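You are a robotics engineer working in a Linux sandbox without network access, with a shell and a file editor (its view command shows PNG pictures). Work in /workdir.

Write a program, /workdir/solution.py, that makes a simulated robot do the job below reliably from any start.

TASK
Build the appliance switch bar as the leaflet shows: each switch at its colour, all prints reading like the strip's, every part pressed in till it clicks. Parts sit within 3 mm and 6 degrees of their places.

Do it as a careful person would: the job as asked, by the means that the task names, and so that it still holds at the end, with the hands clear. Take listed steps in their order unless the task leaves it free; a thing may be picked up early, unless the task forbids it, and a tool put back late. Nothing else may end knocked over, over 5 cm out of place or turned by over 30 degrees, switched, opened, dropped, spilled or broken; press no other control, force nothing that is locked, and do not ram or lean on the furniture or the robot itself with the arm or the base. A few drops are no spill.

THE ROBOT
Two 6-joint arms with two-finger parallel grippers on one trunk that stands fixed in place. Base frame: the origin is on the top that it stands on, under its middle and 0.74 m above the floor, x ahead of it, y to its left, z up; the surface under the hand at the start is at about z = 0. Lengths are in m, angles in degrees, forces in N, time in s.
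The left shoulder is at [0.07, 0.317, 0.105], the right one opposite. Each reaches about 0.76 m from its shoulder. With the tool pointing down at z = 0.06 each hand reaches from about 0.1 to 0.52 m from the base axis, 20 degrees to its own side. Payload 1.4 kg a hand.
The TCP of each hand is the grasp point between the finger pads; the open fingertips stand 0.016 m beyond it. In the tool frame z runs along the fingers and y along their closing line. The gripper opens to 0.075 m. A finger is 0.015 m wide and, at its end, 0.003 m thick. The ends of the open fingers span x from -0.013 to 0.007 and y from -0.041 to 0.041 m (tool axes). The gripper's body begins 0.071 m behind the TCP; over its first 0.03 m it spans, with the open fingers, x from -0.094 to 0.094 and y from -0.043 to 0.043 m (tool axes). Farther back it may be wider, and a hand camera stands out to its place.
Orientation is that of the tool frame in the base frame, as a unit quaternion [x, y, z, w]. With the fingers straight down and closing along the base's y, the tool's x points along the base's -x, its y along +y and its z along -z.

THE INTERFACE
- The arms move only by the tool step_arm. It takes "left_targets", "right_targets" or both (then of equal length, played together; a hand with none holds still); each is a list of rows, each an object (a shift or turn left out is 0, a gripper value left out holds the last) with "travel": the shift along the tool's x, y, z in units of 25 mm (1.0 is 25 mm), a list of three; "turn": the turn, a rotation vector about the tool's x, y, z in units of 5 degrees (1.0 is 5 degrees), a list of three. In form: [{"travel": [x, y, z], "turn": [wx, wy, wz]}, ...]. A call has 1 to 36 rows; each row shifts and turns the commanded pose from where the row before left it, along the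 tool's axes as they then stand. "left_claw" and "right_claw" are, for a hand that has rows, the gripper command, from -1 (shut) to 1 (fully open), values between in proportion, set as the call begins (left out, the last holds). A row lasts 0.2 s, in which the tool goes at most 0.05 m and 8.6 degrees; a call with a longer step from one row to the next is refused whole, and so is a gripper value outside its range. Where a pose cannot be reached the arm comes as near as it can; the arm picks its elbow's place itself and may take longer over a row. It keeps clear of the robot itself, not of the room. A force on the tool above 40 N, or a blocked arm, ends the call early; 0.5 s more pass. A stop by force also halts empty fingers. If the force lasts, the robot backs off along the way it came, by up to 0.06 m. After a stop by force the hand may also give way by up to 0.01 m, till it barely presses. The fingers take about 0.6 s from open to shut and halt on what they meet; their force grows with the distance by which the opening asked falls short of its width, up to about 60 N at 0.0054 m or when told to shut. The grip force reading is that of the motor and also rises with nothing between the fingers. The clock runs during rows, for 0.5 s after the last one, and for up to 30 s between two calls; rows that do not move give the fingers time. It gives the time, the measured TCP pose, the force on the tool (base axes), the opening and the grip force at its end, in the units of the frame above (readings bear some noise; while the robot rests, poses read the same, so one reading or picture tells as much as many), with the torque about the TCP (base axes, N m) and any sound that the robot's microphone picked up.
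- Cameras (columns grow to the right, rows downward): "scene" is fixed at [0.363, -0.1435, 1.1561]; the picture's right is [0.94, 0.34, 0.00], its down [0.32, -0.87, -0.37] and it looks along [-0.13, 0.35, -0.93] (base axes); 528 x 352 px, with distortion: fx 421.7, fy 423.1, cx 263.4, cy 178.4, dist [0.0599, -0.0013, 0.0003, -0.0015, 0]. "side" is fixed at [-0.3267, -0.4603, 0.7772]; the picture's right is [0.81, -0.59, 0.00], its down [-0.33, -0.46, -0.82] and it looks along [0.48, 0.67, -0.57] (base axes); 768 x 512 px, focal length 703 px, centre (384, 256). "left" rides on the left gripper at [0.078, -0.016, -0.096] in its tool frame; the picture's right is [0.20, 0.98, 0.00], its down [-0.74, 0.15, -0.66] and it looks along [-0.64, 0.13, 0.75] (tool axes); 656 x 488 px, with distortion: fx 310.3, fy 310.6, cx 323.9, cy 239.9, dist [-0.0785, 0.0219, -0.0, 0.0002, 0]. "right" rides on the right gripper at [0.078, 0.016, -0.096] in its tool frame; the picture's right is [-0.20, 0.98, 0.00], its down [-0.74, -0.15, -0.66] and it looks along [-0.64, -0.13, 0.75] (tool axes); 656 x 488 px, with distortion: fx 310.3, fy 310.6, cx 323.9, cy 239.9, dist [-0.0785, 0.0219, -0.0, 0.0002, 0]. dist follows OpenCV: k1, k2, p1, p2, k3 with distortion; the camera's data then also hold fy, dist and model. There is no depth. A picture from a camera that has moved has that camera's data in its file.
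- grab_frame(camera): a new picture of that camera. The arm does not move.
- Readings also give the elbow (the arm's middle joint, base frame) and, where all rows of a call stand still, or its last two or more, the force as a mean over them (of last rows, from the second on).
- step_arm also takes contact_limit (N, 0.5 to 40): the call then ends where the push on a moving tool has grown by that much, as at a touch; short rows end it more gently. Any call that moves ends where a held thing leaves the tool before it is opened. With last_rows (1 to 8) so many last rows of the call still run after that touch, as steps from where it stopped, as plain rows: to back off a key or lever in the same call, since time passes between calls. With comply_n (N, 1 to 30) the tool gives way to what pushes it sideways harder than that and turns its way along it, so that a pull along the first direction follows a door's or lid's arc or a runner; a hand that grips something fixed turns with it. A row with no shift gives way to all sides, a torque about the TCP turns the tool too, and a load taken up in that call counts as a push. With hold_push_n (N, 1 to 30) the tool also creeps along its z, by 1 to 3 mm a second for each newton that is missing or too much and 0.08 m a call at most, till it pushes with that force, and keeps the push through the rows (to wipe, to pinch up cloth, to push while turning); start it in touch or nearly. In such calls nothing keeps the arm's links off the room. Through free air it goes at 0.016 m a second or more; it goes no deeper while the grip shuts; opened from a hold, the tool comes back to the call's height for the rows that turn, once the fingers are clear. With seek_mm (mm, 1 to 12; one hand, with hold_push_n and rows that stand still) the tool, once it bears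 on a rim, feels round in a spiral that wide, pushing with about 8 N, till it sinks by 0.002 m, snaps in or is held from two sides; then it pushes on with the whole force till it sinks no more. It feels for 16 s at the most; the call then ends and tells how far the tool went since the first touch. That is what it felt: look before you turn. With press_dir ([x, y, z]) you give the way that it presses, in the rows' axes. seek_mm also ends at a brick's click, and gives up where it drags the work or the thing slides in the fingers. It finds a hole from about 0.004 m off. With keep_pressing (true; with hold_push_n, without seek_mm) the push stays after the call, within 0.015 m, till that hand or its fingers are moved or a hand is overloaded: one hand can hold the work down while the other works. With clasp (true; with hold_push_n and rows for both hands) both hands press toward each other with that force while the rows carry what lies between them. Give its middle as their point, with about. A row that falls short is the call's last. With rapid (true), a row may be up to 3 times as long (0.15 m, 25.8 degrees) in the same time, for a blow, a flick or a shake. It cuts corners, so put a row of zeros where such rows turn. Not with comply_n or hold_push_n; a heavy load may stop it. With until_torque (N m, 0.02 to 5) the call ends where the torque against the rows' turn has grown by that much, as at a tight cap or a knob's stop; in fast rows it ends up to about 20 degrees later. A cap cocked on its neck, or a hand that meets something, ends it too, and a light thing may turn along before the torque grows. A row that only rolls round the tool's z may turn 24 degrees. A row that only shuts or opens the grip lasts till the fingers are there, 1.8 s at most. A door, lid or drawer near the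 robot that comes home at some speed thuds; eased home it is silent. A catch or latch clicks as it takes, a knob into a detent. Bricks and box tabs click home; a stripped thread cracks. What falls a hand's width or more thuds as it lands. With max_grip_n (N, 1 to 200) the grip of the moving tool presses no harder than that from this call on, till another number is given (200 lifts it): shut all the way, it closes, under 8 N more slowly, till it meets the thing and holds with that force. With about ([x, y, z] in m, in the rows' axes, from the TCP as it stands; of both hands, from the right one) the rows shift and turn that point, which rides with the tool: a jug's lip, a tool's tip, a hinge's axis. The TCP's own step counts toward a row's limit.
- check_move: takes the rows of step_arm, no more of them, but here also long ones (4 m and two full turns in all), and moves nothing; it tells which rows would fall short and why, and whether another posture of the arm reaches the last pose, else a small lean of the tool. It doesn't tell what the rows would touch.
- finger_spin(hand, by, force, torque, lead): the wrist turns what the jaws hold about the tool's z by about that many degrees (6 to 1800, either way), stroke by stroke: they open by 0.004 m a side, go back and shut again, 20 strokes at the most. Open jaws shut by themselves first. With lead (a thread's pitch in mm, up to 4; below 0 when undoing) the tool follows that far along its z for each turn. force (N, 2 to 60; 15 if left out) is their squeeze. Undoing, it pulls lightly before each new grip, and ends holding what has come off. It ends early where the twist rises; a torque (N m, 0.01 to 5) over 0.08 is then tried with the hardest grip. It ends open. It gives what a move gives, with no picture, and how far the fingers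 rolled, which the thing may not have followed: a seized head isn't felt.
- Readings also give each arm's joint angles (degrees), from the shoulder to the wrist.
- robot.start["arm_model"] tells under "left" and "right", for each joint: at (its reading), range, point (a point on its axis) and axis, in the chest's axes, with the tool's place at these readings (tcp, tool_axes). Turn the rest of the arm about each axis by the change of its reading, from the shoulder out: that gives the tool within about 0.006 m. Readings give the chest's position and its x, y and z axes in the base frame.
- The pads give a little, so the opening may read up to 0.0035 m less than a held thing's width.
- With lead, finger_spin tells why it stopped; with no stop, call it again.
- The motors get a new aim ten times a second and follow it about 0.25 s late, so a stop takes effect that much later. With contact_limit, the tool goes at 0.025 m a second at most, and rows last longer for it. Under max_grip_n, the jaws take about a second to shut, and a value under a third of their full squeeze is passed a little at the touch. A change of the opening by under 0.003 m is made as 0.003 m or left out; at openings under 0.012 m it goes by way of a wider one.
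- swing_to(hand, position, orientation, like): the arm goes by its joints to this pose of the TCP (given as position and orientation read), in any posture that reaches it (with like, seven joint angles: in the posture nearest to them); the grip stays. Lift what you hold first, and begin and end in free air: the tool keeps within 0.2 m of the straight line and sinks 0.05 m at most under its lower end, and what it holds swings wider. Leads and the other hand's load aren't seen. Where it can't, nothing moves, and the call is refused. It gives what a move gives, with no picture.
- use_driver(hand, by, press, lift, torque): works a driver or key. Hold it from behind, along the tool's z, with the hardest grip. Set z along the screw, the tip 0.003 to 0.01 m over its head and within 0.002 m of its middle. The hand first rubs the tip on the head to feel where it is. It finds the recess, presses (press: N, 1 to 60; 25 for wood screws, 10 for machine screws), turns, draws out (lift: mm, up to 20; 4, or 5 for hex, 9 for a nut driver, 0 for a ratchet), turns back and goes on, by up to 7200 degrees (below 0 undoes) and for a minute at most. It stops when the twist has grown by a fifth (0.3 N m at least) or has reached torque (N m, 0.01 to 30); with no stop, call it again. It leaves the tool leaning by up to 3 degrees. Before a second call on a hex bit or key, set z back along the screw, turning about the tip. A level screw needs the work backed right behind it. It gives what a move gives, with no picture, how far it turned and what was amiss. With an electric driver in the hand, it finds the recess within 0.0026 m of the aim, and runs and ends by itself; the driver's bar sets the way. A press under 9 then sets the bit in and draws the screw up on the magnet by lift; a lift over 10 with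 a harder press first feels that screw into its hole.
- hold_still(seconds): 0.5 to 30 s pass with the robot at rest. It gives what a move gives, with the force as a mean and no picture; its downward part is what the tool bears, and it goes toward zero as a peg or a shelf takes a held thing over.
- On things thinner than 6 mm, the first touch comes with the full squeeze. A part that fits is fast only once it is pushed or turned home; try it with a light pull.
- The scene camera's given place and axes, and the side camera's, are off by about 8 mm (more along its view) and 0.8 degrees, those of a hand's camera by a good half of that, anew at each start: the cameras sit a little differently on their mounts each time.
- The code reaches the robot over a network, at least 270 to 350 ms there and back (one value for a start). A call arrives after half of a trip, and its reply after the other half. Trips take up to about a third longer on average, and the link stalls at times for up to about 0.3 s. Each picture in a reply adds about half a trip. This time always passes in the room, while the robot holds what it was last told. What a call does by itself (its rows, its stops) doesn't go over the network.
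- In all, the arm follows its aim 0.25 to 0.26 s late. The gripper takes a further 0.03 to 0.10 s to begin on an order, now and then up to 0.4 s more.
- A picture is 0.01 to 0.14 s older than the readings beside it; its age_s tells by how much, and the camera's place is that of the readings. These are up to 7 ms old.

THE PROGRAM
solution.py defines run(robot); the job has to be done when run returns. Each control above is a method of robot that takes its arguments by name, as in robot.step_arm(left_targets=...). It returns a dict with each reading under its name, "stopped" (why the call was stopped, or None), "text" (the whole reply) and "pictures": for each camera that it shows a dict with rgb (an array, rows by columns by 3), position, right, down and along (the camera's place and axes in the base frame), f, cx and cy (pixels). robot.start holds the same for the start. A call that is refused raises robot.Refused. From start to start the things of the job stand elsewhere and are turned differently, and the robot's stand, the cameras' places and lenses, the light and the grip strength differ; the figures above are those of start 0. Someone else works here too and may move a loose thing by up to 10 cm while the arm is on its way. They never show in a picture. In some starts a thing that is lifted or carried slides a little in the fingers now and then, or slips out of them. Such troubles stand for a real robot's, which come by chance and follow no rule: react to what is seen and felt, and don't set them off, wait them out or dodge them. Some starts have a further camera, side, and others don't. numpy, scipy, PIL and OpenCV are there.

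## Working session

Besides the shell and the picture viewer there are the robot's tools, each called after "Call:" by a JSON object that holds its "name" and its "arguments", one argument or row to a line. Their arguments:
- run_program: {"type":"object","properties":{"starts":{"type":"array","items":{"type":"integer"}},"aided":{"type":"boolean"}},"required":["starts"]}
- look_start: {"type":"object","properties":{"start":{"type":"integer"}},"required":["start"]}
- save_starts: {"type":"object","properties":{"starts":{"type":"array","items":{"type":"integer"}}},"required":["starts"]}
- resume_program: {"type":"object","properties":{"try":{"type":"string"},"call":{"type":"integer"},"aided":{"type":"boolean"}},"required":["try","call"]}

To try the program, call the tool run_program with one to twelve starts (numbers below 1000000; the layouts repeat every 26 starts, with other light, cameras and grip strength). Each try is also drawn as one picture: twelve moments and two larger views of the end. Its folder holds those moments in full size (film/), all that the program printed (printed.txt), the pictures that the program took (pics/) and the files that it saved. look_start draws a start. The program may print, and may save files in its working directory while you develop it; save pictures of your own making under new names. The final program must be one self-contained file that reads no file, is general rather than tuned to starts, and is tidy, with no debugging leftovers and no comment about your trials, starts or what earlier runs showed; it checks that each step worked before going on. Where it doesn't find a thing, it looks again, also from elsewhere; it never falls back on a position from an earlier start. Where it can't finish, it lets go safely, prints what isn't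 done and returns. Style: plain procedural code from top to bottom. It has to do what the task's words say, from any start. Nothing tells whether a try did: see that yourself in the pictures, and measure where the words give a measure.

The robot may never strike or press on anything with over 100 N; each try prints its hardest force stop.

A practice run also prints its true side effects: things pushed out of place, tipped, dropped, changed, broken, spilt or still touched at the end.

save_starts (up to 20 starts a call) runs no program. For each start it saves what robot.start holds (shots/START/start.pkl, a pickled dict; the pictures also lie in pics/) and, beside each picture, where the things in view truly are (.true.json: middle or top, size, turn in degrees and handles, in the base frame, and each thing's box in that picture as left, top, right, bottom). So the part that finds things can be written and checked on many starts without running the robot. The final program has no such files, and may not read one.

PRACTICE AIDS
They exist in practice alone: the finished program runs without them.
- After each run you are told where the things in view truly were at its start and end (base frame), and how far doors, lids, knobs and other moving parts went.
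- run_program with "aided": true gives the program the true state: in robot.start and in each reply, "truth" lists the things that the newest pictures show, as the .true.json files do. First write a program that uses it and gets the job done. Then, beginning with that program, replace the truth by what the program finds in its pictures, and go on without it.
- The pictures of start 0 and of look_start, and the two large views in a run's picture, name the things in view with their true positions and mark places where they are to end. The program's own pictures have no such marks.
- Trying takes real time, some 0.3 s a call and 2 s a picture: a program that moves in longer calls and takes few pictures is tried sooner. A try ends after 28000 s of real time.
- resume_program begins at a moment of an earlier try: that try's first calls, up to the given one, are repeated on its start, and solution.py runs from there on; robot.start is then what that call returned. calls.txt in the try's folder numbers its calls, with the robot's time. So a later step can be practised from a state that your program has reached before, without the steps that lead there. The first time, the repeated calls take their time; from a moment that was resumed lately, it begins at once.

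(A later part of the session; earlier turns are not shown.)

```bash
cd /workdir; cat src/3_vision.py
```

```text
# ---------------------------------------------------------------- fitting shapes to pictures

def make_view(picture, camera=None):
    """An undistorted picture with its camera's pose and maps of its edges by direction."""
    lens = np.array([(picture["f"], 0, picture["cx"]), (0, picture.get("fy", picture["f"]), picture["cy"]), (0, 0, 1)])
    size = picture["rgb"].shape[1::-1]
    distortion = np.array(picture.get("dist", np.zeros(5)), float)
    maps = cv2.initUndistortRectifyMap(lens, distortion, None, lens, size, cv2.CV_32F)
    rgb = cv2.remap(picture["rgb"].astype(np.float32), *maps, cv2.INTER_CUBIC, borderMode=cv2.BORDER_REPLICATE)
    rgb = cv2.GaussianBlur(np.clip(rgb, 0, 255), (0, 0), 0.6)
    if camera is None:
        camera = shift(*np.multiply(picture["position"], 1000))
        axes = np.transpose([picture[k] for k in ("right", "down", "along")])
        camera[:3, :3] = Rotation.from_matrix(axes).as_matrix()
    return Record(rgb=rgb, lens=lens, size=np.array(size), camera=camera, screens=[], edge_maps={})


def edge_maps(view, blur):
    if 0 not in view.edge_maps:
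        soft = cv2.GaussianBlur(np.sqrt(view.rgb + 8), (0, 0), 0.7)
        dx, dy = (cv2.Sobel(soft, cv2.CV_32F, k, 1 - k, scale=1 / 8) for k in (1, 0))
        xx, xy, yy = ((a * b).sum(2) for a, b in ((dx, dx), (dx, dy), (dy, dy)))
        strength, angle = (xx + yy) / (xx + yy + 0.12), np.arctan2(2 * xy, xx - yy)
        view.edge_maps[0] = [strength * np.maximum(np.cos(angle - np.float32(k * np.pi / 4)), 0) ** 2 for k in range(8)]
    if blur not in view.edge_maps:
        kernel = cv2.getStructuringElement(cv2.MORPH_ELLIPSE, (blur | 1, blur | 1))
        maps = np.array([cv2.GaussianBlur(cv2.dilate(one, kernel), (0, 0), blur / 2) for one in view.edge_maps[0]])
        maps -= 0.6 * maps.mean(0)
        maps[:, [0, -1]] = maps[:, :, [0, -1]] = 0
        view.edge_maps[blur] = maps
    return view.edge_maps[blur]


def project(view, points, pose=np.eye(4)):
    seen = carry(inv(view.camera) @ pose, points) @ view.lens.T
    return seen[..., :2] / np.maximum(seen[..., 2:], 1e-3)


def in_frame(view, pixels, border):
    return ((pixels > border) & (pixels < view.size - 1 - border)).all(-1)


def colours_at(view, pixels):
    pixels = np.atleast_3d(pixels.astype(np.float32)).reshape(len(pixels), -1, 2)
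    return cv2.remap(view.rgb, pixels, None, cv2.INTER_LINEAR, borderMode=cv2.BORDER_REPLICATE)


def visible_edges(view, shape, pose, screens=None):
    """The shape's edge points that can be seen, with the edges' normals in the picture."""
    pixels = project(view, shape.points, pose)
    along = project(view, shape.points + shape.directions, pose) - pixels
    length = norm(along, axis=1)
    shown = in_frame(view, pixels, 4) & (length > 0.15)
    if shape.planes is not None:
        shown[shown] = ~hidden(shape.planes, shape.points[shown], (inv(pose) @ view.camera)[:3, 3])
    if screens is not None:
        shown[shown] = ~hidden(screens, carry(pose, shape.points[shown]), view.camera[:3, 3])
    return shape.points[shown], along[shown, ::-1] * (-1, 1) / length[shown, None]


def rate(view, shape, poses, blur, screens=None, most=160):
    """How well each of some like poses of the shape lies on the picture's edges."""
    points, normals = visible_edges(view, shape, poses[0], screens)
    if len(points) < 12:
        return np.zeros(len(poses))
    every = len(points) // most + 1
    layer = np.round(np.arctan2(normals[::every, 1], normals[::every, 0]) * 8 / np.pi).astype(int) % 8

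    def score(some):
        x, y = np.moveaxis(np.clip(project(view, points[::every], some) + 0.5, 0, view.size - 1).astype(int), -1, 0)
        return edge_maps(view, blur)[layer, y, x].mean(1)

    return in_batches(score, poses)


def edge_offsets(view, pixels, normals, reach):
    """How far along its normal the picture has an edge for each pixel, and how far to trust it."""
    steps = np.arange(-reach - 2.0, reach + 3)
    across = pixels[:, None] + steps[:, None] * normals[:, None]
    profile = sum(colours_at(view, across + k * normals[:, None, ::-1] * (-1, 1)) for k in (-2, 0, 2)) / 3
    slope = norm(profile[:, 2:] - profile[:, :-2], axis=2) / 2
    middle = slope[:, 1:-1]
    contrast = middle / np.sqrt(profile[:, 2:-2].mean(2) / 128 + 0.15)
    peaks = (middle >= slope[:, :-2]) & (middle > slope[:, 2:]) & (contrast > 4.5)
    merit = peaks * np.sqrt(contrast) * np.exp(-(steps[2:-2] / reach) ** 2)
    row, best = np.arange(len(pixels)), merit.argmax(1)
    a, b, c = (slope[row, best + k] for k in range(3))
    trust = peaks[row, best] * np.minimum(1, contrast[row, best] / 16)
    return np.where(trust > 0, steps[best + 2] + 0.5 * (a - c) / np.minimum(a - 2 * b + c, -1e-6), 0), trust


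def align(view, shape, pose, pivot, doubt, screens=None, move=np.zeros(6), reaches=(6, 4, 3, 2, 2)):
    """Moves the shape about the pivot, within the doubt, till its edges lie on the picture's."""
    local, prior = inv(pivot) @ pose, np.diag(1 / np.square(doubt))
    for reach in reaches:
        points, normals = visible_edges(view, shape, pivot @ twist(move) @ local, screens)
        if len(points) < 12:
            return Record(pose=pose, score=0, count=0)
        pixels = project(view, points, pivot @ twist(move) @ local)
        offsets, trust = edge_offsets(view, pixels, normals, reach)
        nudged = project(view, points, pivot @ twist(move + np.eye(6) * 0.01) @ local)
        slope = ((nudged - pixels) * normals).sum(2).T / 0.01
        change = np.zeros(6)
        for _ in range(4):
            misses = offsets - slope @ change
            weights = trust / (1 + (misses * 4 / reach) ** 2) ** 2 * 4 / reach ** 2
            knowledge = slope.T @ (slope * weights[:, None])
            change = np.linalg.solve(knowledge + prior, slope.T @ (weights * offsets) - prior @ move)
        move = move + change
    hits = (trust > 0) & (np.abs(misses) < 0.8)
    return Record(pose=pivot @ twist(move) @ local, score=hits.mean(), count=len(points), knowledge=knowledge)


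def best_of(fits):
    return max(fits, key=lambda one: one.score, default=None)


def fit(view, shape, pose, pivot, doubt, screens=None, enough=0.7, tries=3):
    """Like align, but if that fails it searches the whole doubt from coarse to fine."""
    doubt = np.array(doubt, float)
    best = align(view, shape, pose, pivot, doubt, screens)
    for _ in range(tries):
        if best.score >= enough:
            break
        moves = np.zeros((1, 6))
        for blur, share in ((9, 1), (5, 0.4), (3, 0.15)):
            parents = moves[job.random.integers(len(moves), size=2500)]
            moves = np.r_[moves, parents + job.random.normal(size=parents.shape) * doubt * share]
            moves = moves[np.argsort(-rate(view, shape, pivot @ twist(moves) @ inv(pivot) @ pose, blur, screens))[:12]]
        best = best_of([best] + [align(view, shape, pose, pivot, doubt, screens, move) for move in moves[[0, 5]]])
    return best


def calibrate_mount(hand, view):
    """Finds where the camera sits on the gripper from the edges of the fingers."""
    edges = []
    for side, corners in ((-1, [(7.44, 2.83, 15.96), (6.8, 0, 15.96), (7.57, 7.74, -11.82), (7.62, 21.11, -44),
                                (-4.98, -0.4, 14.61), (-45.9, 2.05, -32)]),
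                          (1, [(7.77, 2.69, 15.7), (6.78, 0, 15.7), (8.08, 7.29, -11.96), (8.21, 22.11, -48),
                               (-4.59, -0.38, 14.54), (-45.5, 1.83, -32)])):
        corners = (np.array(corners) + (0, hand.width / 2, 0)) * (1, side * hand.side, 1)
        edges += list(corners[[(0, 2), (2, 3), (0, 1), (4, 5)], :])
    points, directions = spread_along(edges, 1)
    fingers = Record(points=points, directions=directions, planes=None)
    view.camera = hand.mount
    result = fit(view, fingers, np.eye(4), shift(*hand.mount[:3, 3]), (5, 5, 5, 0.3, 0.3, 0.3), enough=0.9)
    if result.score > 0.6:
        hand.mount = inv(result.pose) @ hand.mount
    return result.score > 0.6


def built_shape():
    """The bar with all that has been fitted to it so far."""
    pieces = [(BAR, np.eye(4))]
    pieces += [(SHAPES[part.kind], part.pose) for part in job.parts if part.fitted and part.kind != "grommet"]
    return Record(points=np.concatenate([carry(pose, shape.points) for shape, pose in pieces]),
                  directions=np.concatenate([shape.directions @ pose[:3, :3].T for shape, pose in pieces]),
                  planes=faces(np.concatenate([carry(pose, shape.solids) for shape, pose in pieces])))


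def fit_bar(view, bar, tool, doubt, screens, thorough):
    """Most of the bar's edges run along it and still match when it is off lengthwise, so slid fits are tried too."""
    first = fit(view, bar, np.eye(4), tool, doubt, screens, *((0.82, 10) if thorough else (0.65, 2)))
    moves = untwist(inv(tool) @ shift((-6, -3, 3, 6), 0, 0) @ first.pose @ tool)
    slid = best_of(align(view, bar, np.eye(4), tool, doubt, screens, move) for move in moves)
    return slid if slid.score > first.score + 0.04 else first


def look(hand):
    """A picture from the hand, placed by the bar where that is in sight, else by the arm's model."""
    picture = take_picture(hand.name)
    tool = tool_at(hand, hand.q)
    view = make_view(picture, tool @ hand.mount)
    gripper = list(gripper_solids(hand.width))
    held = [] if hand.held is None else list(carry(hand.grip, SHAPES[hand.held.kind].solids))
    screens = faces([*carry(tool, np.array(gripper + held)), *arm_solids(hand, hand.q)[:-2], *LEAFLETS])
    slope = sensitivity(hand, hand.q)
    floor = np.array([0.45, 0.45, 0.45, 0.17, 0.17, 0.17])
    doubt = np.sqrt(np.diag(slope @ hand.doubt @ slope.T) + 4 * floor ** 2)
    bar = built_shape()
    view.placed = False
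    if len(visible_edges(view, bar, np.eye(4), screens)[0]) > 70:
        result = fit_bar(view, bar, tool, doubt, screens, not hand.calibrated)
        view.placed = result.score > (0.5 if hand.calibrated else 0.62) and result.count > 70
        if view.placed:
            tool = inv(result.pose) @ tool
            learn(hand, hand.q, tool, np.diag(floor ** 2) + 4 * inv(result.knowledge + np.eye(6) * 1e-3))
    view.hand, view.tool, view.camera = hand, tool, tool @ hand.mount
    view.bias = inv(tool) @ tool_at(hand, hand.q)
    if hand.held is not None:
        hand.held.pose = tool @ hand.grip
    view.screens = [*carry(tool, np.array(gripper)), *arm_solids(hand, hand.q)[:-2]]
    view.doubt = np.where(view.placed, floor * 2, doubt)
    if view.placed:
        read_strip(view)
    return view


def search_bar(view):
    """The best fit of the bar on the bench, if any, in the frame that the view's camera is given in."""
    places = lattice(np.arange(120, 460, 6), np.arange(-150, 520, 6))
    places = places[np.argsort(norm(places - places.mean(0), axis=1))]
    blur = 3 if view.camera[2, 3] > 600 else 9
    board = np.r_[lattice((-150, -138, 138, 150), (-30, 0, 30), [18]), lattice(np.arange(-120, 121, 40), [45], [18])]
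    guesses = []
    for angle in np.arange(-126, -53, 4):
        poses = shift(*places.T, 0) @ turn("z", angle)
        poses = poses[in_frame(view, project(view, poses[:, :3, 3]), 20)]
        if len(poses):
            red, green, _ = np.moveaxis(colours_at(view, project(view, board, poses)), -1, 0)
            scores = rate(view, BAR, poses, blur) * (red > 1.13 * green).mean(1)
            guesses += [(scores[k], poses[k]) for k in np.argsort(-scores)[:40:10]]
    guesses.sort(key=lambda guess: -guess[0])
    doubt = (8, 8, 8, 1, 1, 3) if blur == 3 else (15, 15, 12, 4, 4, 4)
    return best_of(fit(view, BAR, pose, pose, doubt, tries=int(blur > 3))
                   for score, pose in guesses[:12] if score > 0.6 * guesses[0][0])


# ---------------------------------------------------------------- recognising the parts

LEGIBLE = 1000  # the evidence for a module's kind once its print has been read


def hue_name(colours):
    """The rocker colour of each pixel, or "" where it is too pale or too dark for one."""
    hue, saturation, value = cv2.cvtColor(np.float32(colours).reshape(-1, 1, 3) / 255, cv2.COLOR_RGB2HSV)[:, 0].T
    names = np.select([(hue < 14) | (hue > 330), (hue > 38) & (hue < 66) & (saturation > 0.6),
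                       (hue > 112) & (hue < 170) & (saturation > 0.42), (hue > 195) & (hue < 250)], COLOURS, "")
    return np.where((saturation > 0.33) & (saturation * value > 0.1), names, "")


def commonest_hue(colours, share):
    names = hue_name(colours)
    best = max(COLOURS, key=lambda name: (names == name).sum())
    return best if (names == best).mean() > share else "fuse"


def read_print(view, pose, kind):
    """1 where the module's print (a word over a bar) is upright, -1 where it is upside down, 0 where illegible."""
    patch = lattice(np.arange(-7.5, 7.6, 0.5), np.arange(-13, 13.1, 0.5), [FLANGE + (0.25 if kind == "fuse" else 3)])
    grey = colours_at(view, project(view, patch, pose)).mean(2).reshape(31, 53) * (-1 if kind == "yellow" else 1)
    x, y = np.abs(patch[:, 0]).reshape(31, 53)[4:-4, 4:-4], patch[:, 1].reshape(31, 53)[4:-4, 4:-4]
    if kind == "fuse":
        ink = 1.0 * (x < 5.8) * (np.abs(y - 6.4) < 2.3) + (x < 4.8) * (np.abs(y + 7.5) < 0.9)
    else:
        ink = 0.4 * (np.abs(y - 6.3) < 1.7) + (x < 3.6) * (np.abs(y + 7.6) < 1.4)
    grey, *prints = (cv2.GaussianBlur(one, (0, 0), 1) - cv2.GaussianBlur(one, (0, 1), 7)
                     for one in map(np.float32, (grey, ink, ink[:, ::-1])))
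    upright, reverse = (cv2.matchTemplate(grey, one, cv2.TM_CCOEFF_NORMED).max() for one in prints)
    return np.sign(upright - reverse) * (max(upright, reverse) > 0.82 and abs(upright - reverse) > 0.1)


def read_module(view, part, screens):
    """Reads a module's colour and which way its print runs. Glare hides colours, so their lack counts for little."""
    eye = (inv(part.pose) @ view.camera)[:3, 3]
    face = lattice(np.arange(-7.5, 8), np.arange(-12.5, 13), [FLANGE + 1.5])
    rim = np.r_[lattice([-9.6, 9.6], np.arange(-12.5, 13), [FLANGE + 1.7]),
                lattice(np.arange(-7.5, 8), [-14.3, 14.3], [FLANGE + 1.7])]
    outward = np.where(np.abs(rim[:, 0]) > 9, np.sign(rim[:, 0]) * eye[0], np.sign(rim[:, 1]) * eye[1])
    points, facing = np.r_[face, rim], np.r_[np.full(len(face), eye[2] - FLANGE), 2 * outward] / norm(eye)
    pixels = project(view, points, part.pose)
    shown = (facing > 0.25) & in_frame(view, pixels, 2) & ~hidden(SHAPES["module"].planes, points, eye, 0.6)
    shown &= ~hidden(screens, carry(part.pose, points), view.camera[:3, 3], 1)
    area = facing[shown].sum() * (view.lens[0, 0] / norm(eye)) ** 2
    if area < 25:
        return
    kind = commonest_hue(colours_at(view, pixels[shown]), 0.35)
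    way = read_print(view, part.pose, kind) if shown[:len(face)].mean() > 0.85 and area > 150 else 0
    evidence = LEGIBLE if way else min(area, 600) if kind != "fuse" else 25 * (area > 250)
    if evidence > 0.7 * part.evidence:
        part.kind, part.evidence = kind, evidence
< truncated lines 274-275 >
... @ turn("z", 180)


def read_strip(view):
    """Notes the colour of the strip's mark at each slot that is in full view; a fuse has none."""
    screens = screens_for(view)
    for x, votes in zip(SLOTS, job.strip):
        points = lattice(x + np.arange(-8, 9, 4), (-38, -35.5), [18.2])
        pixels = project(view, points)
        if in_frame(view, pixels, 4).all() and not hidden(screens, points, view.camera[:3, 3]).any():
            votes.append(commonest_hue(colours_at(view, pixels), 0.5))


def screens_for(view, part=None):
    others = [carry(other.pose, SHAPES[other.kind].solids) for other in job.parts if other is not part]
    return faces([*view.screens, *BAR.solids, *LEAFLETS, *(solid for solids in others for solid in solids)])


def is_bench(colours):
    """The bench is a pale green."""
    red, green, blue = np.moveaxis(np.log(colours + 6), -1, 0)
    greenness = green - (red + blue) / 2
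    return (greenness > 0.075) & (greenness < 0.5) & (red - green < 0.04)


def is_grey(colours):
    return (colours[..., 0] < 1.3 * colours[..., 2] + 2) & ~is_bench(colours)


def looks_right(view, kind, pose, screens):
    """Whether the picture has the part's colour where it would be: a frame is grey, a grommet black, a module white."""
    if kind in FRAMES:
        points = carry(pose, RAILS)
    elif kind == "grommet":
        points = carry(pose, circle(0, 0, CAP / 2, 9))
    else:
        solids = carry(pose, SHAPES[kind].solids)
        quads = sides(solids[:2])[faces(solids[:2])[..., 2].T > 0.6]
        rims = np.concatenate([quads, (quads + np.roll(quads, 1, 1)) / 2], 1)
        points = (0.86 * rims + 0.14 * rims.mean(1, keepdims=True)).reshape(-1, 3)
        screens = np.concatenate([screens, faces(solids)], 1)
    points = points[in_frame(view, project(view, points), 2) & ~hidden(screens, points, view.camera[:3, 3])]
    everything = view.rgb[::8, ::8].reshape(-1, 3)
    if len(points) < 3 or not is_bench(everything).any():
        return False
    colours = colours_at(view, project(view, points))[:, 0]
    if kind in FRAMES:
        return is_grey(colours).mean() > 0.45
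    brightness = np.percentile(colours.mean(1), 65) / np.median(everything[is_bench(everything)].mean(1))
    return brightness < 0.8 if kind == "grommet" else brightness > 0.88 and is_bench(colours).mean() < 0.6


def fixtures(kind, form="solids"):
    """The planes of what a part of this kind could lie on or against."""
    parts = [part for part in job.parts if part.fitted or part.kind in FRAMES and part.kind != kind]
    solids = [solid for part in parts for solid in carry(part.pose, getattr(SHAPES[part.kind], form))]
    return faces([*BAR.solids, *RACK, *LEAFLETS, *solids])


def on_support(kind, points):
    """The points, brought to the height of the bench or the level surface above it."""
    planes, points = fixtures(kind, "hull"), np.multiply(points, (1.0, 1.0, 0.0))
    levels = (BOX_TOP + GRID_THICK, FLOOR, 18, 12, 6)
    points[:, 2] = np.select([distance(planes, points + (0, 0, z - 2)) < 0 for z in levels], levels)
    return points


def at_rest(part):
    """The part's pose, set down on what is under it, if it is close to a way of resting there."""
    up = part.pose[2, :3]
    for rest in RESTS[part.kind]:
        ups = (rest @ turn("z", np.arange(0, 360, 3 if part.kind == "grommet" else 180)))[:, 2, :3]
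        for height in rest[2, 3] + np.r_[0, on_support(part.kind, [part.pose[:3, 3]])[:, 2]]:
            if (ups @ up).max() > 0.99 and abs(part.pose[2, 3] - height) < 4:
                pose = part.pose @ twist(np.r_[0, 0, 0, np.degrees(np.cross(ups[(ups @ up).argmax()], up))])
                return raised(pose, height - pose[2, 3])
    return None


def least_score(kind):
    """The share of its edges that a part must show; a black one shows few."""
    return 0.44 if kind == "grommet" else 0.53


def new_part(kind, pose, score):
    return Record(kind=kind, pose=pose, score=score, fitted=False, evidence=0, failures=0, misses=0,
                  upside_down=False)


def could_lie(kind, pose, planes, leeway):
    """Whether the part would neither float nor be sunk into something."""
    points = carry(pose, SHAPES[kind].points)
    return -leeway < min(distance(planes, points).min(), points[:, 2].min()) < leeway + 4


def match(view, kind, places, turns, screens, doubt, tried, blur):
    """The fits that pass for a part at one of the places, turned in one of the ways."""
    shape, planes, guesses = SHAPES[kind], fixtures(kind), []
    places = places[np.argsort(norm(places - places.mean(0), axis=1))]
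    for turned in turns:
        poses = shift(*places.T) @ turned
        scores = rate(view, shape, poses, blur, most=70)
        guesses.append((scores.max(), poses[scores.argmax()].copy()))
    guesses.sort(key=lambda guess: -guess[0])
    results = [fit(view, shape, pose, shift(*pose[:3, 3]), np.hypot(doubt, view.doubt), screens, tries=int(blur > 5))
               for _, pose in guesses[:tried]]
    return [new_part(kind, result.pose, result.score) for result in results
            if result.score > least_score(kind) and result.count > (80 if blur > 5 else 30)
            and could_lie(kind, result.pose, planes, 2.8 + view.doubt[2])
            and looks_right(view, kind, result.pose, screens)]


def search_resting(view, kind, place, screens):
    """Fits of a module or grommet that rests on something level about this place."""
    places, found = on_support(kind, lattice(np.arange(-18, 19, 3), np.arange(-18, 19, 3), [0]) + place), []
    blur = 3 if norm(view.camera[:3, 3] - places[0]) > 230 else 5
    for rest in RESTS[kind]:
        angles = np.arange(0, 360 if abs(rest[2, 2]) < 0.9 else 180 if kind == "module" else 1, 10)
        turns = turn("z", angles) @ shift(*-carry(rest, (0, 0, -5 * (kind == "module")))[:2], 0) @ rest
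        found += match(view, kind, places, turns, screens, (4, 4, 1, 1, 1, 8), 5 if rest is ON_SIDE else 2, blur)
    highest = 8 if kind == "grommet" else 26
    return [part for part in found if part.score > 0.6 or at_rest(part) is not None and part.pose[2, 3] < highest]


def search_fallen(view, kind, screens, around=None):
    """Fits of a module or grommet that lies on or against whatever stands on the bench, a module in any pose."""
    eye, bench = view.camera[:3, 3], is_bench(view.rgb)
    brightness = view.rgb.mean(2) / np.median(view.rgb.mean(2)[bench]) if bench.any() else bench
    alike = ~bench & (view.rgb[..., 0] < 1.2 * view.rgb[..., 1])
    alike &= brightness < 0.8 if kind == "grommet" else brightness > 0.35
    places = lattice(np.arange(*BENCH[:2], 4), np.arange(*BENCH[2:], 4), (13, 31, 70, 84))
    places = places[norm(places - eye, axis=1) < 300 if around is None else norm(places - around, axis=1) < 32]
    places = places[in_plain_sight(view, places)]
    x, y = project(view, places).astype(int).T
    places = places[cv2.blur(alike.astype(np.float32), (25, 25))[y, x] > 0.35]
    gap = np.minimum(distance(fixtures(kind), places), places[:, 2])
    places = places[(gap > 4) & (gap < 20) & ~hidden(screens, places, eye, -3)]
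    spins = Rotation.from_quat(job.random.normal(size=(1200, 4))).as_rotvec()
    turns, found = twist(np.degrees(np.c_[0 * spins, spins])) @ shift(0, 0, 5), []
    while len(places) > 5:
        near = norm(places - places[0], axis=1) < (60 if kind in MODULES else 32)
        if kind in MODULES:
            found += match(view, kind, places[near], turns, screens, (4, 4, 6, 8, 8, 8), 16, 9)
        else:
            found += search_resting(view, kind, places[near].mean(0), screens)
        places = places[~near]
    return [part for part in found if part.score > least_score(kind) + 0.18]


def best_lengthwise(view, shape, result, screens):
    """A frame that runs out of the picture also matches when slid along itself. Gives the fit that explains most."""
    slid = [align(view, shape, pose, pose, (3, 1, 1, 0.5, 0.5, 0.5), screens)
            for pose in result.pose @ shift(np.arange(-15, 16) * 5.2, 0, 0)]
    return max([result, *slid], key=lambda one: one.count * (2 * one.score - 1) + 25 * (one is result))


def refit(view, part, share=0.65):
    """Looks for the part close to where it was. Gives True, False, or None if that place is out of sight."""
    shape, screens = SHAPES[part.kind], screens_for(view, part)
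    whole = (~hidden(shape.planes, shape.points, (inv(part.pose) @ view.camera)[:3, 3])).sum()
    if len(visible_edges(view, shape, part.pose, screens)[0]) < whole * (0.3 if part.kind in FRAMES else share):
        return None
    pose, doubt = at_rest(part), (2.5, 2.5, 1, 1, 1, 4)
    if pose is None:
        pose, doubt = part.pose, doubt if part.kind in FRAMES and part.pose[2, 2] > 0.999 else (3, 3, 3, 4, 4, 4)
    result = fit(view, shape, pose, shift(*pose[:3, 3]), np.hypot(doubt, view.doubt), screens, 0.68, 2)
    if part.kind in FRAMES:
        result = best_lengthwise(view, shape, result, screens)
    if result.score < least_score(part.kind) or not looks_right(view, part.kind, result.pose, screens):
        return False
    part.pose, part.score = result.pose, result.score
    if part.kind in MODULES:
        read_module(view, part, screens)
    return True


def reconsider(view, part, score):
    """Whether another pose at its place suits the part better.
    A grommet looks much alike in all its poses, and next to a fixture a module may lean."""
    screens, place = screens_for(view, part), part.pose[:3, 3]
    rivals = search_resting(view, "grommet", place, screens) if part.kind == "grommet" else []
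    if part.kind in MODULES and distance(fixtures(part.kind), carry(part.pose, SHAPES[part.kind].points)).min() < 8:
        rivals += search_fallen(view, part.kind, screens, place)
    best = best_of(rival for rival in rivals if rival.score > score + 0.07 and is_new(rival, part))
    if best is not None:
        dbg('  RECONSIDERED', '%.2f -> %.2f' % (score, best.score), part.pose[2, :3], best.pose[2, :3], best.pose[:3, 3] - place)
        part.pose, part.score, part.evidence = best.pose, best.score, min(part.evidence, LEGIBLE - 1)
    return best is not None


def in_plain_sight(view, points):
    rays = view.camera[:3, 3] - points
    ranges = norm(rays, axis=1)
    return (in_frame(view, project(view, points), 22) & (ranges < 400) & (rays[:, 2] > 0.55 * ranges)
            & ~hidden(faces(view.screens), points, view.camera[:3, 3], 7))


def forget(part):
    job.parts = [other for other in job.parts if other is not part]


def is_new(part, but=None):
    place = part.pose[:3, 3]
    others = [other for other in job.parts if other.kind not in FRAMES and other is not but]
    return is_over_bench(place, 8) and all(norm(place - other.pose[:3, 3]) > 18 for other in others)


def adopt(view, found):
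    """Adds the best of some fits to the list of parts, and gives it."""
    part = best_of(filter(is_new, found))
    if part is not None:
        if part.kind in MODULES:
            read_module(view, part, screens_for(view))
        job.parts.append(part)
    return part


def is_edge_on(view, poses):
    rays = view.camera[:3, 3] - poses[..., :3, 3]
    return (rays * poses[..., :3, 2]).sum(-1) < 0.4 * norm(rays, axis=-1)


def search_frame(view, kind):
    """The grid or the plate, wherever it lies or leans in this view, or None."""
    shape, screens, planes = SHAPES[kind], screens_for(view), fixtures(kind)
    levels = (0, 10, 20, 30, 40, 50, 60, 70)
    places = lattice(np.arange(*BENCH[:2], 8), np.arange(*BENCH[2:], 5), levels)
    places = places[in_frame(view, project(view, places), 0) & (norm(places - view.camera[:3, 3], axis=1) < 380)]
    places = places[np.argsort(norm(project(view, places) - view.size / 2, axis=1))]
    gaps, found = np.minimum(distance(planes, places + (0, 0, 2)), places[:, 2]), []
    for roll in (0, -12, 12, -24, 24, -40, 40, -60, 60, -80, 80) if len(places) > 500 else ():
        guesses = []
        for angle in range(-90, 90, 3):
            poses = shift(*places[(gaps > -1) & (gaps < 25 + abs(roll) / 4)].T) @ turn("z", angle) @ turn("x", roll)
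            scores = rate(view, shape, poses, 9, most=60) - is_edge_on(view, poses)
            best = np.argsort(-scores)[:500]
            scores[best] += is_grey(colours_at(view, project(view, RAILS, poses[best]))).mean(1) / 2
            likely = [k for k in np.argsort(-scores)[:40:2] if could_lie(kind, poses[k], planes, 9)]
            guesses += zip(scores[likely[:3]], poses[likely[:3]])
        guesses.sort(key=lambda guess: -guess[0])
        results = [fit(view, shape, pose, pose, (8, 6, 8, 10, 5, 3), screens, 0.8, 1) for _, pose in guesses[:12]]
        found += [new_part(kind, result.pose, result.score) for result in results if result.count > 90
                  and result.score > 0.75 and could_lie(kind, result.pose, planes, 3.5 + view.doubt[2])
                  and looks_right(view, kind, result.pose, screens) and not is_edge_on(view, result.pose)]
        if found and best_of(found).score > 0.85:
            break
    return best_of(found)


def notice(view, but=None):
    """Brings the list of loose parts up to date with what this view shows."""
    for part in [part for part in job.parts if not part.fitted and part is not view.hand.held and part is not but]:
        if in_plain_sight(view, part.pose[None, :3, 3])[0] and refit(view, part) is False and part.kind not in FRAMES:
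            forget(part)
    for kind in set(FRAMES) - {part.kind for part in job.parts}:
        job.parts += filter(None, [search_frame(view, kind)])
    pixels = lattice(np.arange(3, view.size[0], 4), np.arange(3, view.size[1], 4))
    pixels = pixels[~is_bench(colours_at(view, pixels)[:, 0])]
    rays = np.c_[pixels, np.ones(len(pixels))] @ (view.camera[:3, :3] @ inv(view.lens)).T
    eye = view.camera[:3, 3]
    rays = rays[rays[:, 2] < -0.5 * norm(rays, axis=1)]
    points = eye + rays * (12 - eye[2]) / rays[:, 2:]
    points = points[is_over_bench(points) & (norm(points - eye, axis=1) < 420)]
    held = [carry(part.pose, solid) for part in job.parts if part is view.hand.held for solid in SHAPES[part.kind].hull]
    known = faces([*view.screens, *held, *surroundings(view.hand)])
    on_bench = eye + (points - eye) * (eye[2] - 1) / (eye[2] - 12)
    points = points[~hidden(known, on_bench, eye, 3)]
    for _ in range(8):
        if len(points) < 8:
            break
        areas = (4 * norm(points - eye, axis=1) / view.lens[0, 0]) ** 2
        near = norm(points[::3, None] - points, axis=2) < 20
        if (near @ areas).max() < 130:
            break
        place = points[near[(near @ areas).argmax()]].mean(0)
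        fits = [search_resting(view, kind, place, screens_for(view)) for kind in ("module", "grommet")]
        part = adopt(view, sum(fits, []))
        if part is not None:
            points = points[~hidden(faces(carry(part.pose, SHAPES[part.kind].hull)), points, eye, 4)]
        points = points[norm(points - place, axis=1) > 22]
```

```bash
cd /workdir; cat src/1_geometry.py; cat pv.py; cat dev.py
```

```text
"""Builds the appliance switch bar: grommets, grid frame, switches, fuses, face plate.

Lengths are in mm, angles in degrees, and a pose is a 4 x 4 matrix. Everything is planned in
the frame of the bar, which is found in the pictures: the origin lies on the bench under the
box's middle, x runs along the bar the way the strip reads, y is the strip's "up", z is up.
Parts are found by fitting their edges to the hand cameras' pictures. Each sight of the bar
also improves a model of how far the arm truly is from its readings.
"""
import re
from types import SimpleNamespace as Record

import cv2
import numpy as np
from numpy.linalg import inv, norm
from scipy.spatial.transform import Rotation

job = Record(robot=None, reading=None, hands={}, parts=[], clicks=0, strip=[[] for _ in range(8)],
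             random=np.random.default_rng(0))


class Trouble(Exception):
    """A step did not work out; the caller looks again and makes a new plan."""


# ---------------------------------------------------------------- poses and solids

def turn(axis, degrees):
    angle = np.radians(np.asarray(degrees, float))
    k = "xyz".index(axis)
    i, j = (k + 1) % 3, (k + 2) % 3
    pose = np.zeros(angle.shape + (4, 4))
    pose[..., k, k] = pose[..., 3, 3] = 1
    pose[..., i, i] = pose[..., j, j] = np.cos(angle)
    pose[..., j, i], pose[..., i, j] = np.sin(angle), -np.sin(angle)
    return pose


def shift(x, y, z):
    offset = np.stack(np.broadcast_arrays(x, y, z), -1)
    pose = np.tile(np.eye(4), offset.shape[:-1] + (1, 1))
    pose[..., :3, 3] = offset
    return pose


def twist(six):
    """The pose for a shift and a rotation vector."""
    six = np.asarray(six, float)
    pose = shift(six[..., 0], six[..., 1], six[..., 2])
    pose[..., :3, :3] = Rotation.from_rotvec(np.radians(six[..., 3:])).as_matrix()
    return pose


def untwist(pose):
    rotation = np.degrees(Rotation.from_matrix(pose[..., :3, :3]).as_rotvec())
    return np.concatenate([pose[..., :3, 3], rotation], -1)


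def carry(pose, points):
    return np.asarray(points, float) @ np.swapaxes(pose[..., :3, :3], -1, -2) + (
        pose[:3, 3] if pose.ndim == 2 else pose[..., None, :3, 3])


def raised(pose, height):
    return shift(0, 0, height) @ pose


def lattice(*axes):
    return np.stack(np.meshgrid(*axes, indexing="ij"), -1).reshape(-1, len(axes)).astype(float)


def rectangle(x0, x1, y0, y1, z):
    return np.array([(x0, y0, z), (x1, y0, z), (x1, y1, z), (x0, y1, z)], float)


def circle(x, y, z, radius, sides=16):
    angle = np.arange(sides) * 2 * np.pi / sides
    radius = radius / np.cos(np.pi / sides)
    return np.c_[x + radius * np.cos(angle), y + radius * np.sin(angle), np.full(sides, z)]


def taper(low, high):
    """A solid is its eight corners; this one spans two level rectangles."""
    return np.r_[rectangle(*low), rectangle(*high)]


def block(x0, x1, y0, y1, z0, z1):
    return taper((x0, x1, y0, y1, z0), (x0, x1, y0, y1, z1))


def drum(radius, z0, z1, slabs=6):
    a, b = radius * np.cos(np.pi / 2 / slabs), radius * np.sin(np.pi / 2 / slabs)
    return list(carry(turn("z", np.arange(slabs) * 180 / slabs), block(-a, a, -b, b, z0, z1)))


def outline(corners):
    return list(zip(corners, np.roll(corners, -1, 0)))


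def wires(solid):
    return outline(solid[:4]) + outline(solid[4:]) + list(zip(solid[:4], solid[4:]))


def spread_along(edges, spacing):
    """Points along edges, and the edges' directions at them."""
    points, directions = [], []
    for a, b in np.array(edges, float):
        count = max(1, round(norm(b - a) / spacing))
        points += [a + (b - a) * (k + 0.5) / count for k in range(count)]
        directions += [(b - a) / norm(b - a)] * count
    return np.array(points), np.array(directions)


def sides(solids):
    return np.asarray(solids)[:, [(0, 1, 2, 3), (4, 5, 6, 7), (0, 1, 5, 4), (1, 2, 6, 5), (2, 3, 7, 6), (3, 0, 4, 7)]]


def faces(solids):
    """The solids' bounding planes, as 6 x solids x 4; inside is below zero."""
    quads = sides(solids)
    normals = np.cross(quads[:, :, 2] - quads[:, :, 0], quads[:, :, 3] - quads[:, :, 1])
    middles = quads.mean(2)
    outward = np.sign((normals * (middles - middles.mean(1, keepdims=True))).sum(2, keepdims=True))
    normals *= outward / norm(normals, axis=2, keepdims=True)
    return np.concatenate([normals, -(normals * middles).sum(2, keepdims=True)], 2).swapaxes(0, 1)


def in_batches(function, items):
    """Keeps the function's work arrays small."""
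    return np.concatenate([function(some) for some in np.array_split(np.asarray(items), len(items) // 500 + 1)])


def heights(planes, points):
    return np.float32(planes) @ np.float32(np.c_[points, np.ones(len(points))]).T


def distance(planes, points):
    return in_batches(lambda some: heights(planes, some).max(0).min(0), points)


def hidden(planes, points, eye, grown=-0.15):
    """Which points the solids, grown by so much, hide from the eye."""
    there = heights(planes, [eye]) - grown

    def is_cut_off(some):
        here = heights(planes, some) - grown
        with np.errstate(divide="ignore", invalid="ignore"):
            crossing = here / (here - there)
        return (np.where(here > 0, crossing, 0).max(0) < np.where(there > 0, crossing, 1).min(0)).any(0)

    return in_batches(is_cut_off, points)


# ---------------------------------------------------------------- the parts and the bench

def make_shape(solids, edges, spacing, hull=None):
    points, directions = spread_along(edges, spacing)
    hull = solids if hull is None else hull
    skin = np.r_[np.concatenate(hull), spread_along(sum(map(wires, hull), []), 6 * spacing)[0]]
    return Record(solids=np.array(solids), planes=faces(solids), points=points, directions=directions,
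                  hull=np.array(hull), skin=skin)


SLOTS = (np.arange(8) - 3.5) * 26
BOX_TOP, FLOOR = 47.9, 21.8
GRID_THICK, PLATE_THICK = 8.5, 9.0
FLANGE, BODY = 10.3, 22.2
CAP, STEM = 9.0, 6.0


def bar_shape():
    board, box = block(-159.9, 159.9, -54.9, 54.9, 0, 18), block(-127.9, 127.9, -25.8, 25.8, 18, BOX_TOP)
    solids = [board, block(-109, 109, -23.2, 23.2, 18, 21.8),
              block(-127.9, 127.9, -25.8, -23.2, 18, BOX_TOP), block(-127.9, 127.9, 23.2, 25.8, 18, BOX_TOP),
              block(-127.9, -109, -25.8, 25.8, 18, BOX_TOP), block(109, 127.9, -25.8, 25.8, 18, BOX_TOP)]
    edges = wires(board) + wires(box) + outline(rectangle(-109, 109, -23.2, 23.2, BOX_TOP))
    edges += outline(rectangle(-110.2, 110.2, -52.1, -31.8, 18))
    for x in SLOTS[::2]:
        edges += outline(rectangle(x - 11.1, x + 11.1, -40, -33.3, 18))
    for x in (-60, 60):
        edges += outline(circle(x, 0, 21.8, 10))
    return make_shape(solids, edges, 4)


def frame_shape(length, width, thick, windows, holes=()):
    """A flat frame, its origin in the middle of its underside."""
    whole = block(-length, length, -width, width, 0, thick)
    side = windows[0][3]
    ribs = np.r_[-length, np.ravel([window[:2] for window in windows]), length].reshape(-1, 2)
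    solids = [block(-length, length, -width, -side, 0, thick), block(-length, length, side, width, 0, thick)]
    solids += [block(a, b, -width, width, 0, thick) for a, b in ribs]
    edges = wires(whole) + sum((outline(rectangle(*window, thick)) for window in windows), [])
    edges += sum((outline(circle(x, y, thick, 2.7, 8)) for x, y in holes), [])
    return make_shape(solids, edges, 3.5, [whole] if holes else None)


def module_shape(face):
    """Its origin lies under the flange, z points out of the face and y is the print's "up"."""
    flange, body = block(-12.4, 12.4, -19, 19, 0, FLANGE), block(-10.2, 10.2, -16.45, 16.45, -BODY, 0)
    rocker = block(-9.65, 9.65, -14.4, 14.4, FLANGE, FLANGE + 3)
    edges = wires(flange) + wires(body)[:4] + wires(body)[8:]
    if face == "rocker":
        return make_shape([flange, body, rocker], edges + wires(rocker)[4:], 2)
    if face == "label":
        edges += outline(rectangle(-8.7, 8.7, -14.6, 14.6, FLANGE + 0.25))
    return make_shape([flange, body], edges, 2, [flange, body, rocker])


def grommet_shape():
    """Its origin lies under the cap."""
    rims = ((CAP, 11.5), (CAP - 1.5, 13), (0, 13), (-STEM, 7.9))
    edges = sum((outline(circle(0, 0, z, radius, 32)) for z, radius in rims), [])
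    solids = drum(13, 0, CAP - 1.5) + drum(11.5, 0, CAP) + drum(7.9, -STEM, 0)
    return make_shape(solids, edges, 2.5, drum(13, 0, CAP, 4) + drum(9.5, -STEM, 0, 2))


BAR = bar_shape()
COLOURS = ("red", "yellow", "green", "blue")
SHAPES = dict.fromkeys(COLOURS, module_shape("rocker"))
SHAPES.update(
    fuse=module_shape("label"), module=module_shape(None), grommet=grommet_shape(),
    grid=frame_shape(129, 27, GRID_THICK, [(x - 10.9, x + 10.9, -17, 17) for x in SLOTS],
                     [(-117, 0), (117, -12), (117, 12)]),
    plate=frame_shape(134, 29, PLATE_THICK, [(-104.5, 104.5, -20, 20)]))
FRAMES = ("grid", "plate")
MODULES = (*COLOURS, "fuse", "module")

# The ways a part can rest on the bench.
UPRIGHT = shift(0, 0, BODY)
ON_SIDE = shift(0, 0, 12.35) @ turn("y", -84.4)
MODULE_RESTS = [ON_SIDE, UPRIGHT, shift(0, 0, 18.9) @ turn("x", 83.5), shift(0, 0, FLANGE + 1.2) @ turn("y", 180)]
GROMMET_RESTS = [shift(0, 0, STEM + 0.4), shift(0, 0, 10.1) @ turn("y", 51), shift(0, 0, 13) @ turn("y", 90),
                 shift(0, 0, CAP) @ turn("y", 180)]
RESTS = dict.fromkeys(MODULES, MODULE_RESTS) | {"grommet": GROMMET_RESTS, "grid": [], "plate": []}
TOPPLING = shift(0, 0, 15.2) @ turn("y", -106)  # let go like this, a module settles on its side
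RAILS = lattice(np.arange(-120, 121, 20), (-23.5, 23.5), [GRID_THICK])

# What stands round the bar: the rack, three leaflet stands and the neighbouring job's place.
RACK = [block(-275, 275, 125, 145, 0, 6)] + [block(x - 9, x + 9, 99, 171, 0, 12) for x in (-260, -50, 50, 260)]
RACK_PLACES = {"grid": shift(-155, 135, 12), "plate": shift(155, 135, 12)}
LEAFLETS = [taper((-480, -48, 192, 385, 0), (-480, -48, 345, 360, 275)),
            taper((396, 830, 192, 385, 0), (396, 830, 345, 360, 275)),
            taper((-44, 387, 372, 390, 0), (-44, 387, 228, 245, 276)), block(-44, 387, 193, 390, 0, 6),
            *[taper((x - 8, x + 8, 198, 380, 0), (x - 8, x + 8, 258, 270, 215)) for x in (47, 298)]]
NEIGHBOUR = [block(417, 463, -53, -7, 0, 36), block(465, 620, -70, 75, 0, 24), block(450, 600, 90, 170, 0, 74),
             block(690, 900, -170, 200, 0, 280)]
BENCH = (-490, 470, -330, 200)


def is_over_bench(points, border=0):
    return ((points[..., :2] > np.add(BENCH[::2], border)) & (points[..., :2] < np.add(BENCH[1::2], -border))).all(-1)
import sys,pickle,glob
exec(''.join(open(f).read() for f in sorted(glob.glob('src/[1-9]*.py'))))
from mont import mont
np.set_printoptions(suppress=True,linewidth=200,precision=2)
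def load(run):
    return pickle.load(open(glob.glob(f'runs/{run}*/views.pkl')[0],'rb'))
def restore(L,k,parts_from=None):
    e=L[k]; p=dict(e['pic']); p['rgb']=cv2.imdecode(p['rgb'],1)
    v=make_view(p,e['camera']); v.tool=e['tool']; v.placed=e['placed']; v.doubt=e['doubt']; v.screens=e['screens']; v.bias=e['bias']
    [setattr(h,'aside',np.r_[75*(h.side>0),FOLDED[1:]]) for h in e['hands'].values()]
    [setattr(h,'usable',True) for h in e['hands'].values()]
    job.hands=e['hands']; v.hand=job.hands[e['hand'].name]
    job.parts=L[k if parts_from is None else parts_from]['parts']
    for x in job.parts:
        if not hasattr(x,'evidence'): x.evidence=1000 if x.print_seen else 0
    for x,h in zip(job.parts,e['held']):
        if h and parts_from is None: v.hand.held=x
    return v
def draw(v,items,z=1,box=None,dots=True):
    im=np.clip(v.rgb[:,:,::-1],0,255).astype(np.uint8)
    x0,y0,x1,y1=box or (0,0,*v.size)
    im=cv2.resize(im[y0:y1,x0:x1],None,fx=z,fy=z,interpolation=cv2.INTER_CUBIC)
    for shape,pose in items:
        pts,_=visible_edges(v,shape,pose)
        for x,y in project(v,pts,pose):
            cv2.circle(im,(int(round((x-x0+.5)*z-.5)),int(round((y-y0+.5)*z-.5))),0 if z<3 else 1,(255,0,255),-1)
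    return im
def around(v,pt,r):
    x,y=project(v,[pt])[0].astype(int); x=int(np.clip(x,r,v.size[0]-r)); y=int(np.clip(y,r,v.size[1]-r)); return (x-r,y-r,x+r,y+r)
if __name__=='__main__':
    L=load(sys.argv[1]); ims=[]; ks=[int(a) for a in sys.argv[2:]]
    for k in ks:
        v=restore(L,k); items=[(SHAPES[p.kind],v.tool@v.hand.grip if p is v.hand.held else p.pose) for p in job.parts]
        ims.append(draw(v,items+[(BAR,np.eye(4))] if len(ks)<3 else [],1 if len(ks)>1 else 2))
    mont(ims,min(len(ks),2 if len(ks)<5 else 3),'v/a.png',ks)


# ==== development hooks (not part of the final program)
import pickle as _pk, time as _tm, traceback as _tb, copy as _cp, atexit as _ax
np.set_printoptions(suppress=True, linewidth=200, precision=1)
_SEEN = set(); _LOG = []; _TXT = open('dev.txt', 'w'); _N = [0]
def dbg(*a):
    print('[%d %.0fs v%d]' % (_N[0], job.reading['time'] if job.reading else 0, len(_LOG) - 1), *a, file=_TXT, flush=True)
class _Spy:
    def __init__(s, r): s._r = r; s.start = r.start; s.Refused = r.Refused
    def __getattr__(s, k):
        def f(**kw):
            _N[0] += 1; r = getattr(s._r, k)(**kw)
            if k in ('grab_frame', 'check_move') and (k not in _SEEN or r.get('heard')): _SEEN.add(k); dbg('  KEYS', k, r.get('heard'), list(r))
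            if k == 'grab_frame': s.pic = r['pictures'][kw['camera']]; s.truth = r.get('truth')
            elif k == 'check_move': pass
            else:
                known = ('time', 'left_', 'right_', 'chest', 'left joints', 'right joints')
                extra = [l for l in r['text'].split('\n') if l and not l.startswith(known)]
                if extra or r['stopped']: dbg('  REPLY', k, r['stopped'], '|', extra, [x for x in r if not x.startswith(known) and x not in ('text', 'stopped', 'pictures')])
            return r
        return f
_look = look
def look(hand):
    v = _look(hand); p = dict(job.robot.pic); p['rgb'] = cv2.imencode('.png', p['rgb'])[1]
    _LOG.append(dict(pic=p, tool=v.tool, camera=v.camera, placed=v.placed, doubt=v.doubt, screens=v.screens, hand=_cp.copy(hand), hands={k: _cp.copy(h) for k, h in job.hands.items()},
                     parts=[_cp.copy(x) for x in job.parts], held=[x is hand.held for x in job.parts], call=_N[0], bias=v.bias, clicks=job.clicks, strip=_cp.deepcopy(job.strip), truth=job.robot.truth))
    dbg('look', hand.name, 'at', v.tool[:3, 3], 'q', hand.q.round(), 'placed' if v.placed else 'doubt %s' % v.doubt, 'bias', untwist(v.bias))
    for t in job.robot.truth or []:
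        if t['name'] in ('grid frame', 'clip-on face plate') and t['tilt'] > 30: dbg('  TRUTH', t['name'], t['tilt'], t['yaw'])
    return v
def _parts():
    for p in job.parts: dbg('   part', p.kind, p.pose[:3, 3], 'z', p.pose[:3, 2], 'y', p.pose[:3, 1], 'score %.2f' % p.score, 'ev %d' % p.evidence, 'FITTED' if p.fitted else '')
_run = run
def run(robot):
    t = _tm.time()
    try: _run(_Spy(robot))
    except Exception:
        dbg(_tb.format_exc()); print(_tb.format_exc()[-500:])
    finally:
        _parts(); dbg('real time %.0f cpu %.0f mem %d' % (_tm.time() - t, _tm.process_time(), __import__('resource').getrusage(0).ru_maxrss // 1000)); _pk.dump(_LOG, open('views.pkl', 'wb'))
```

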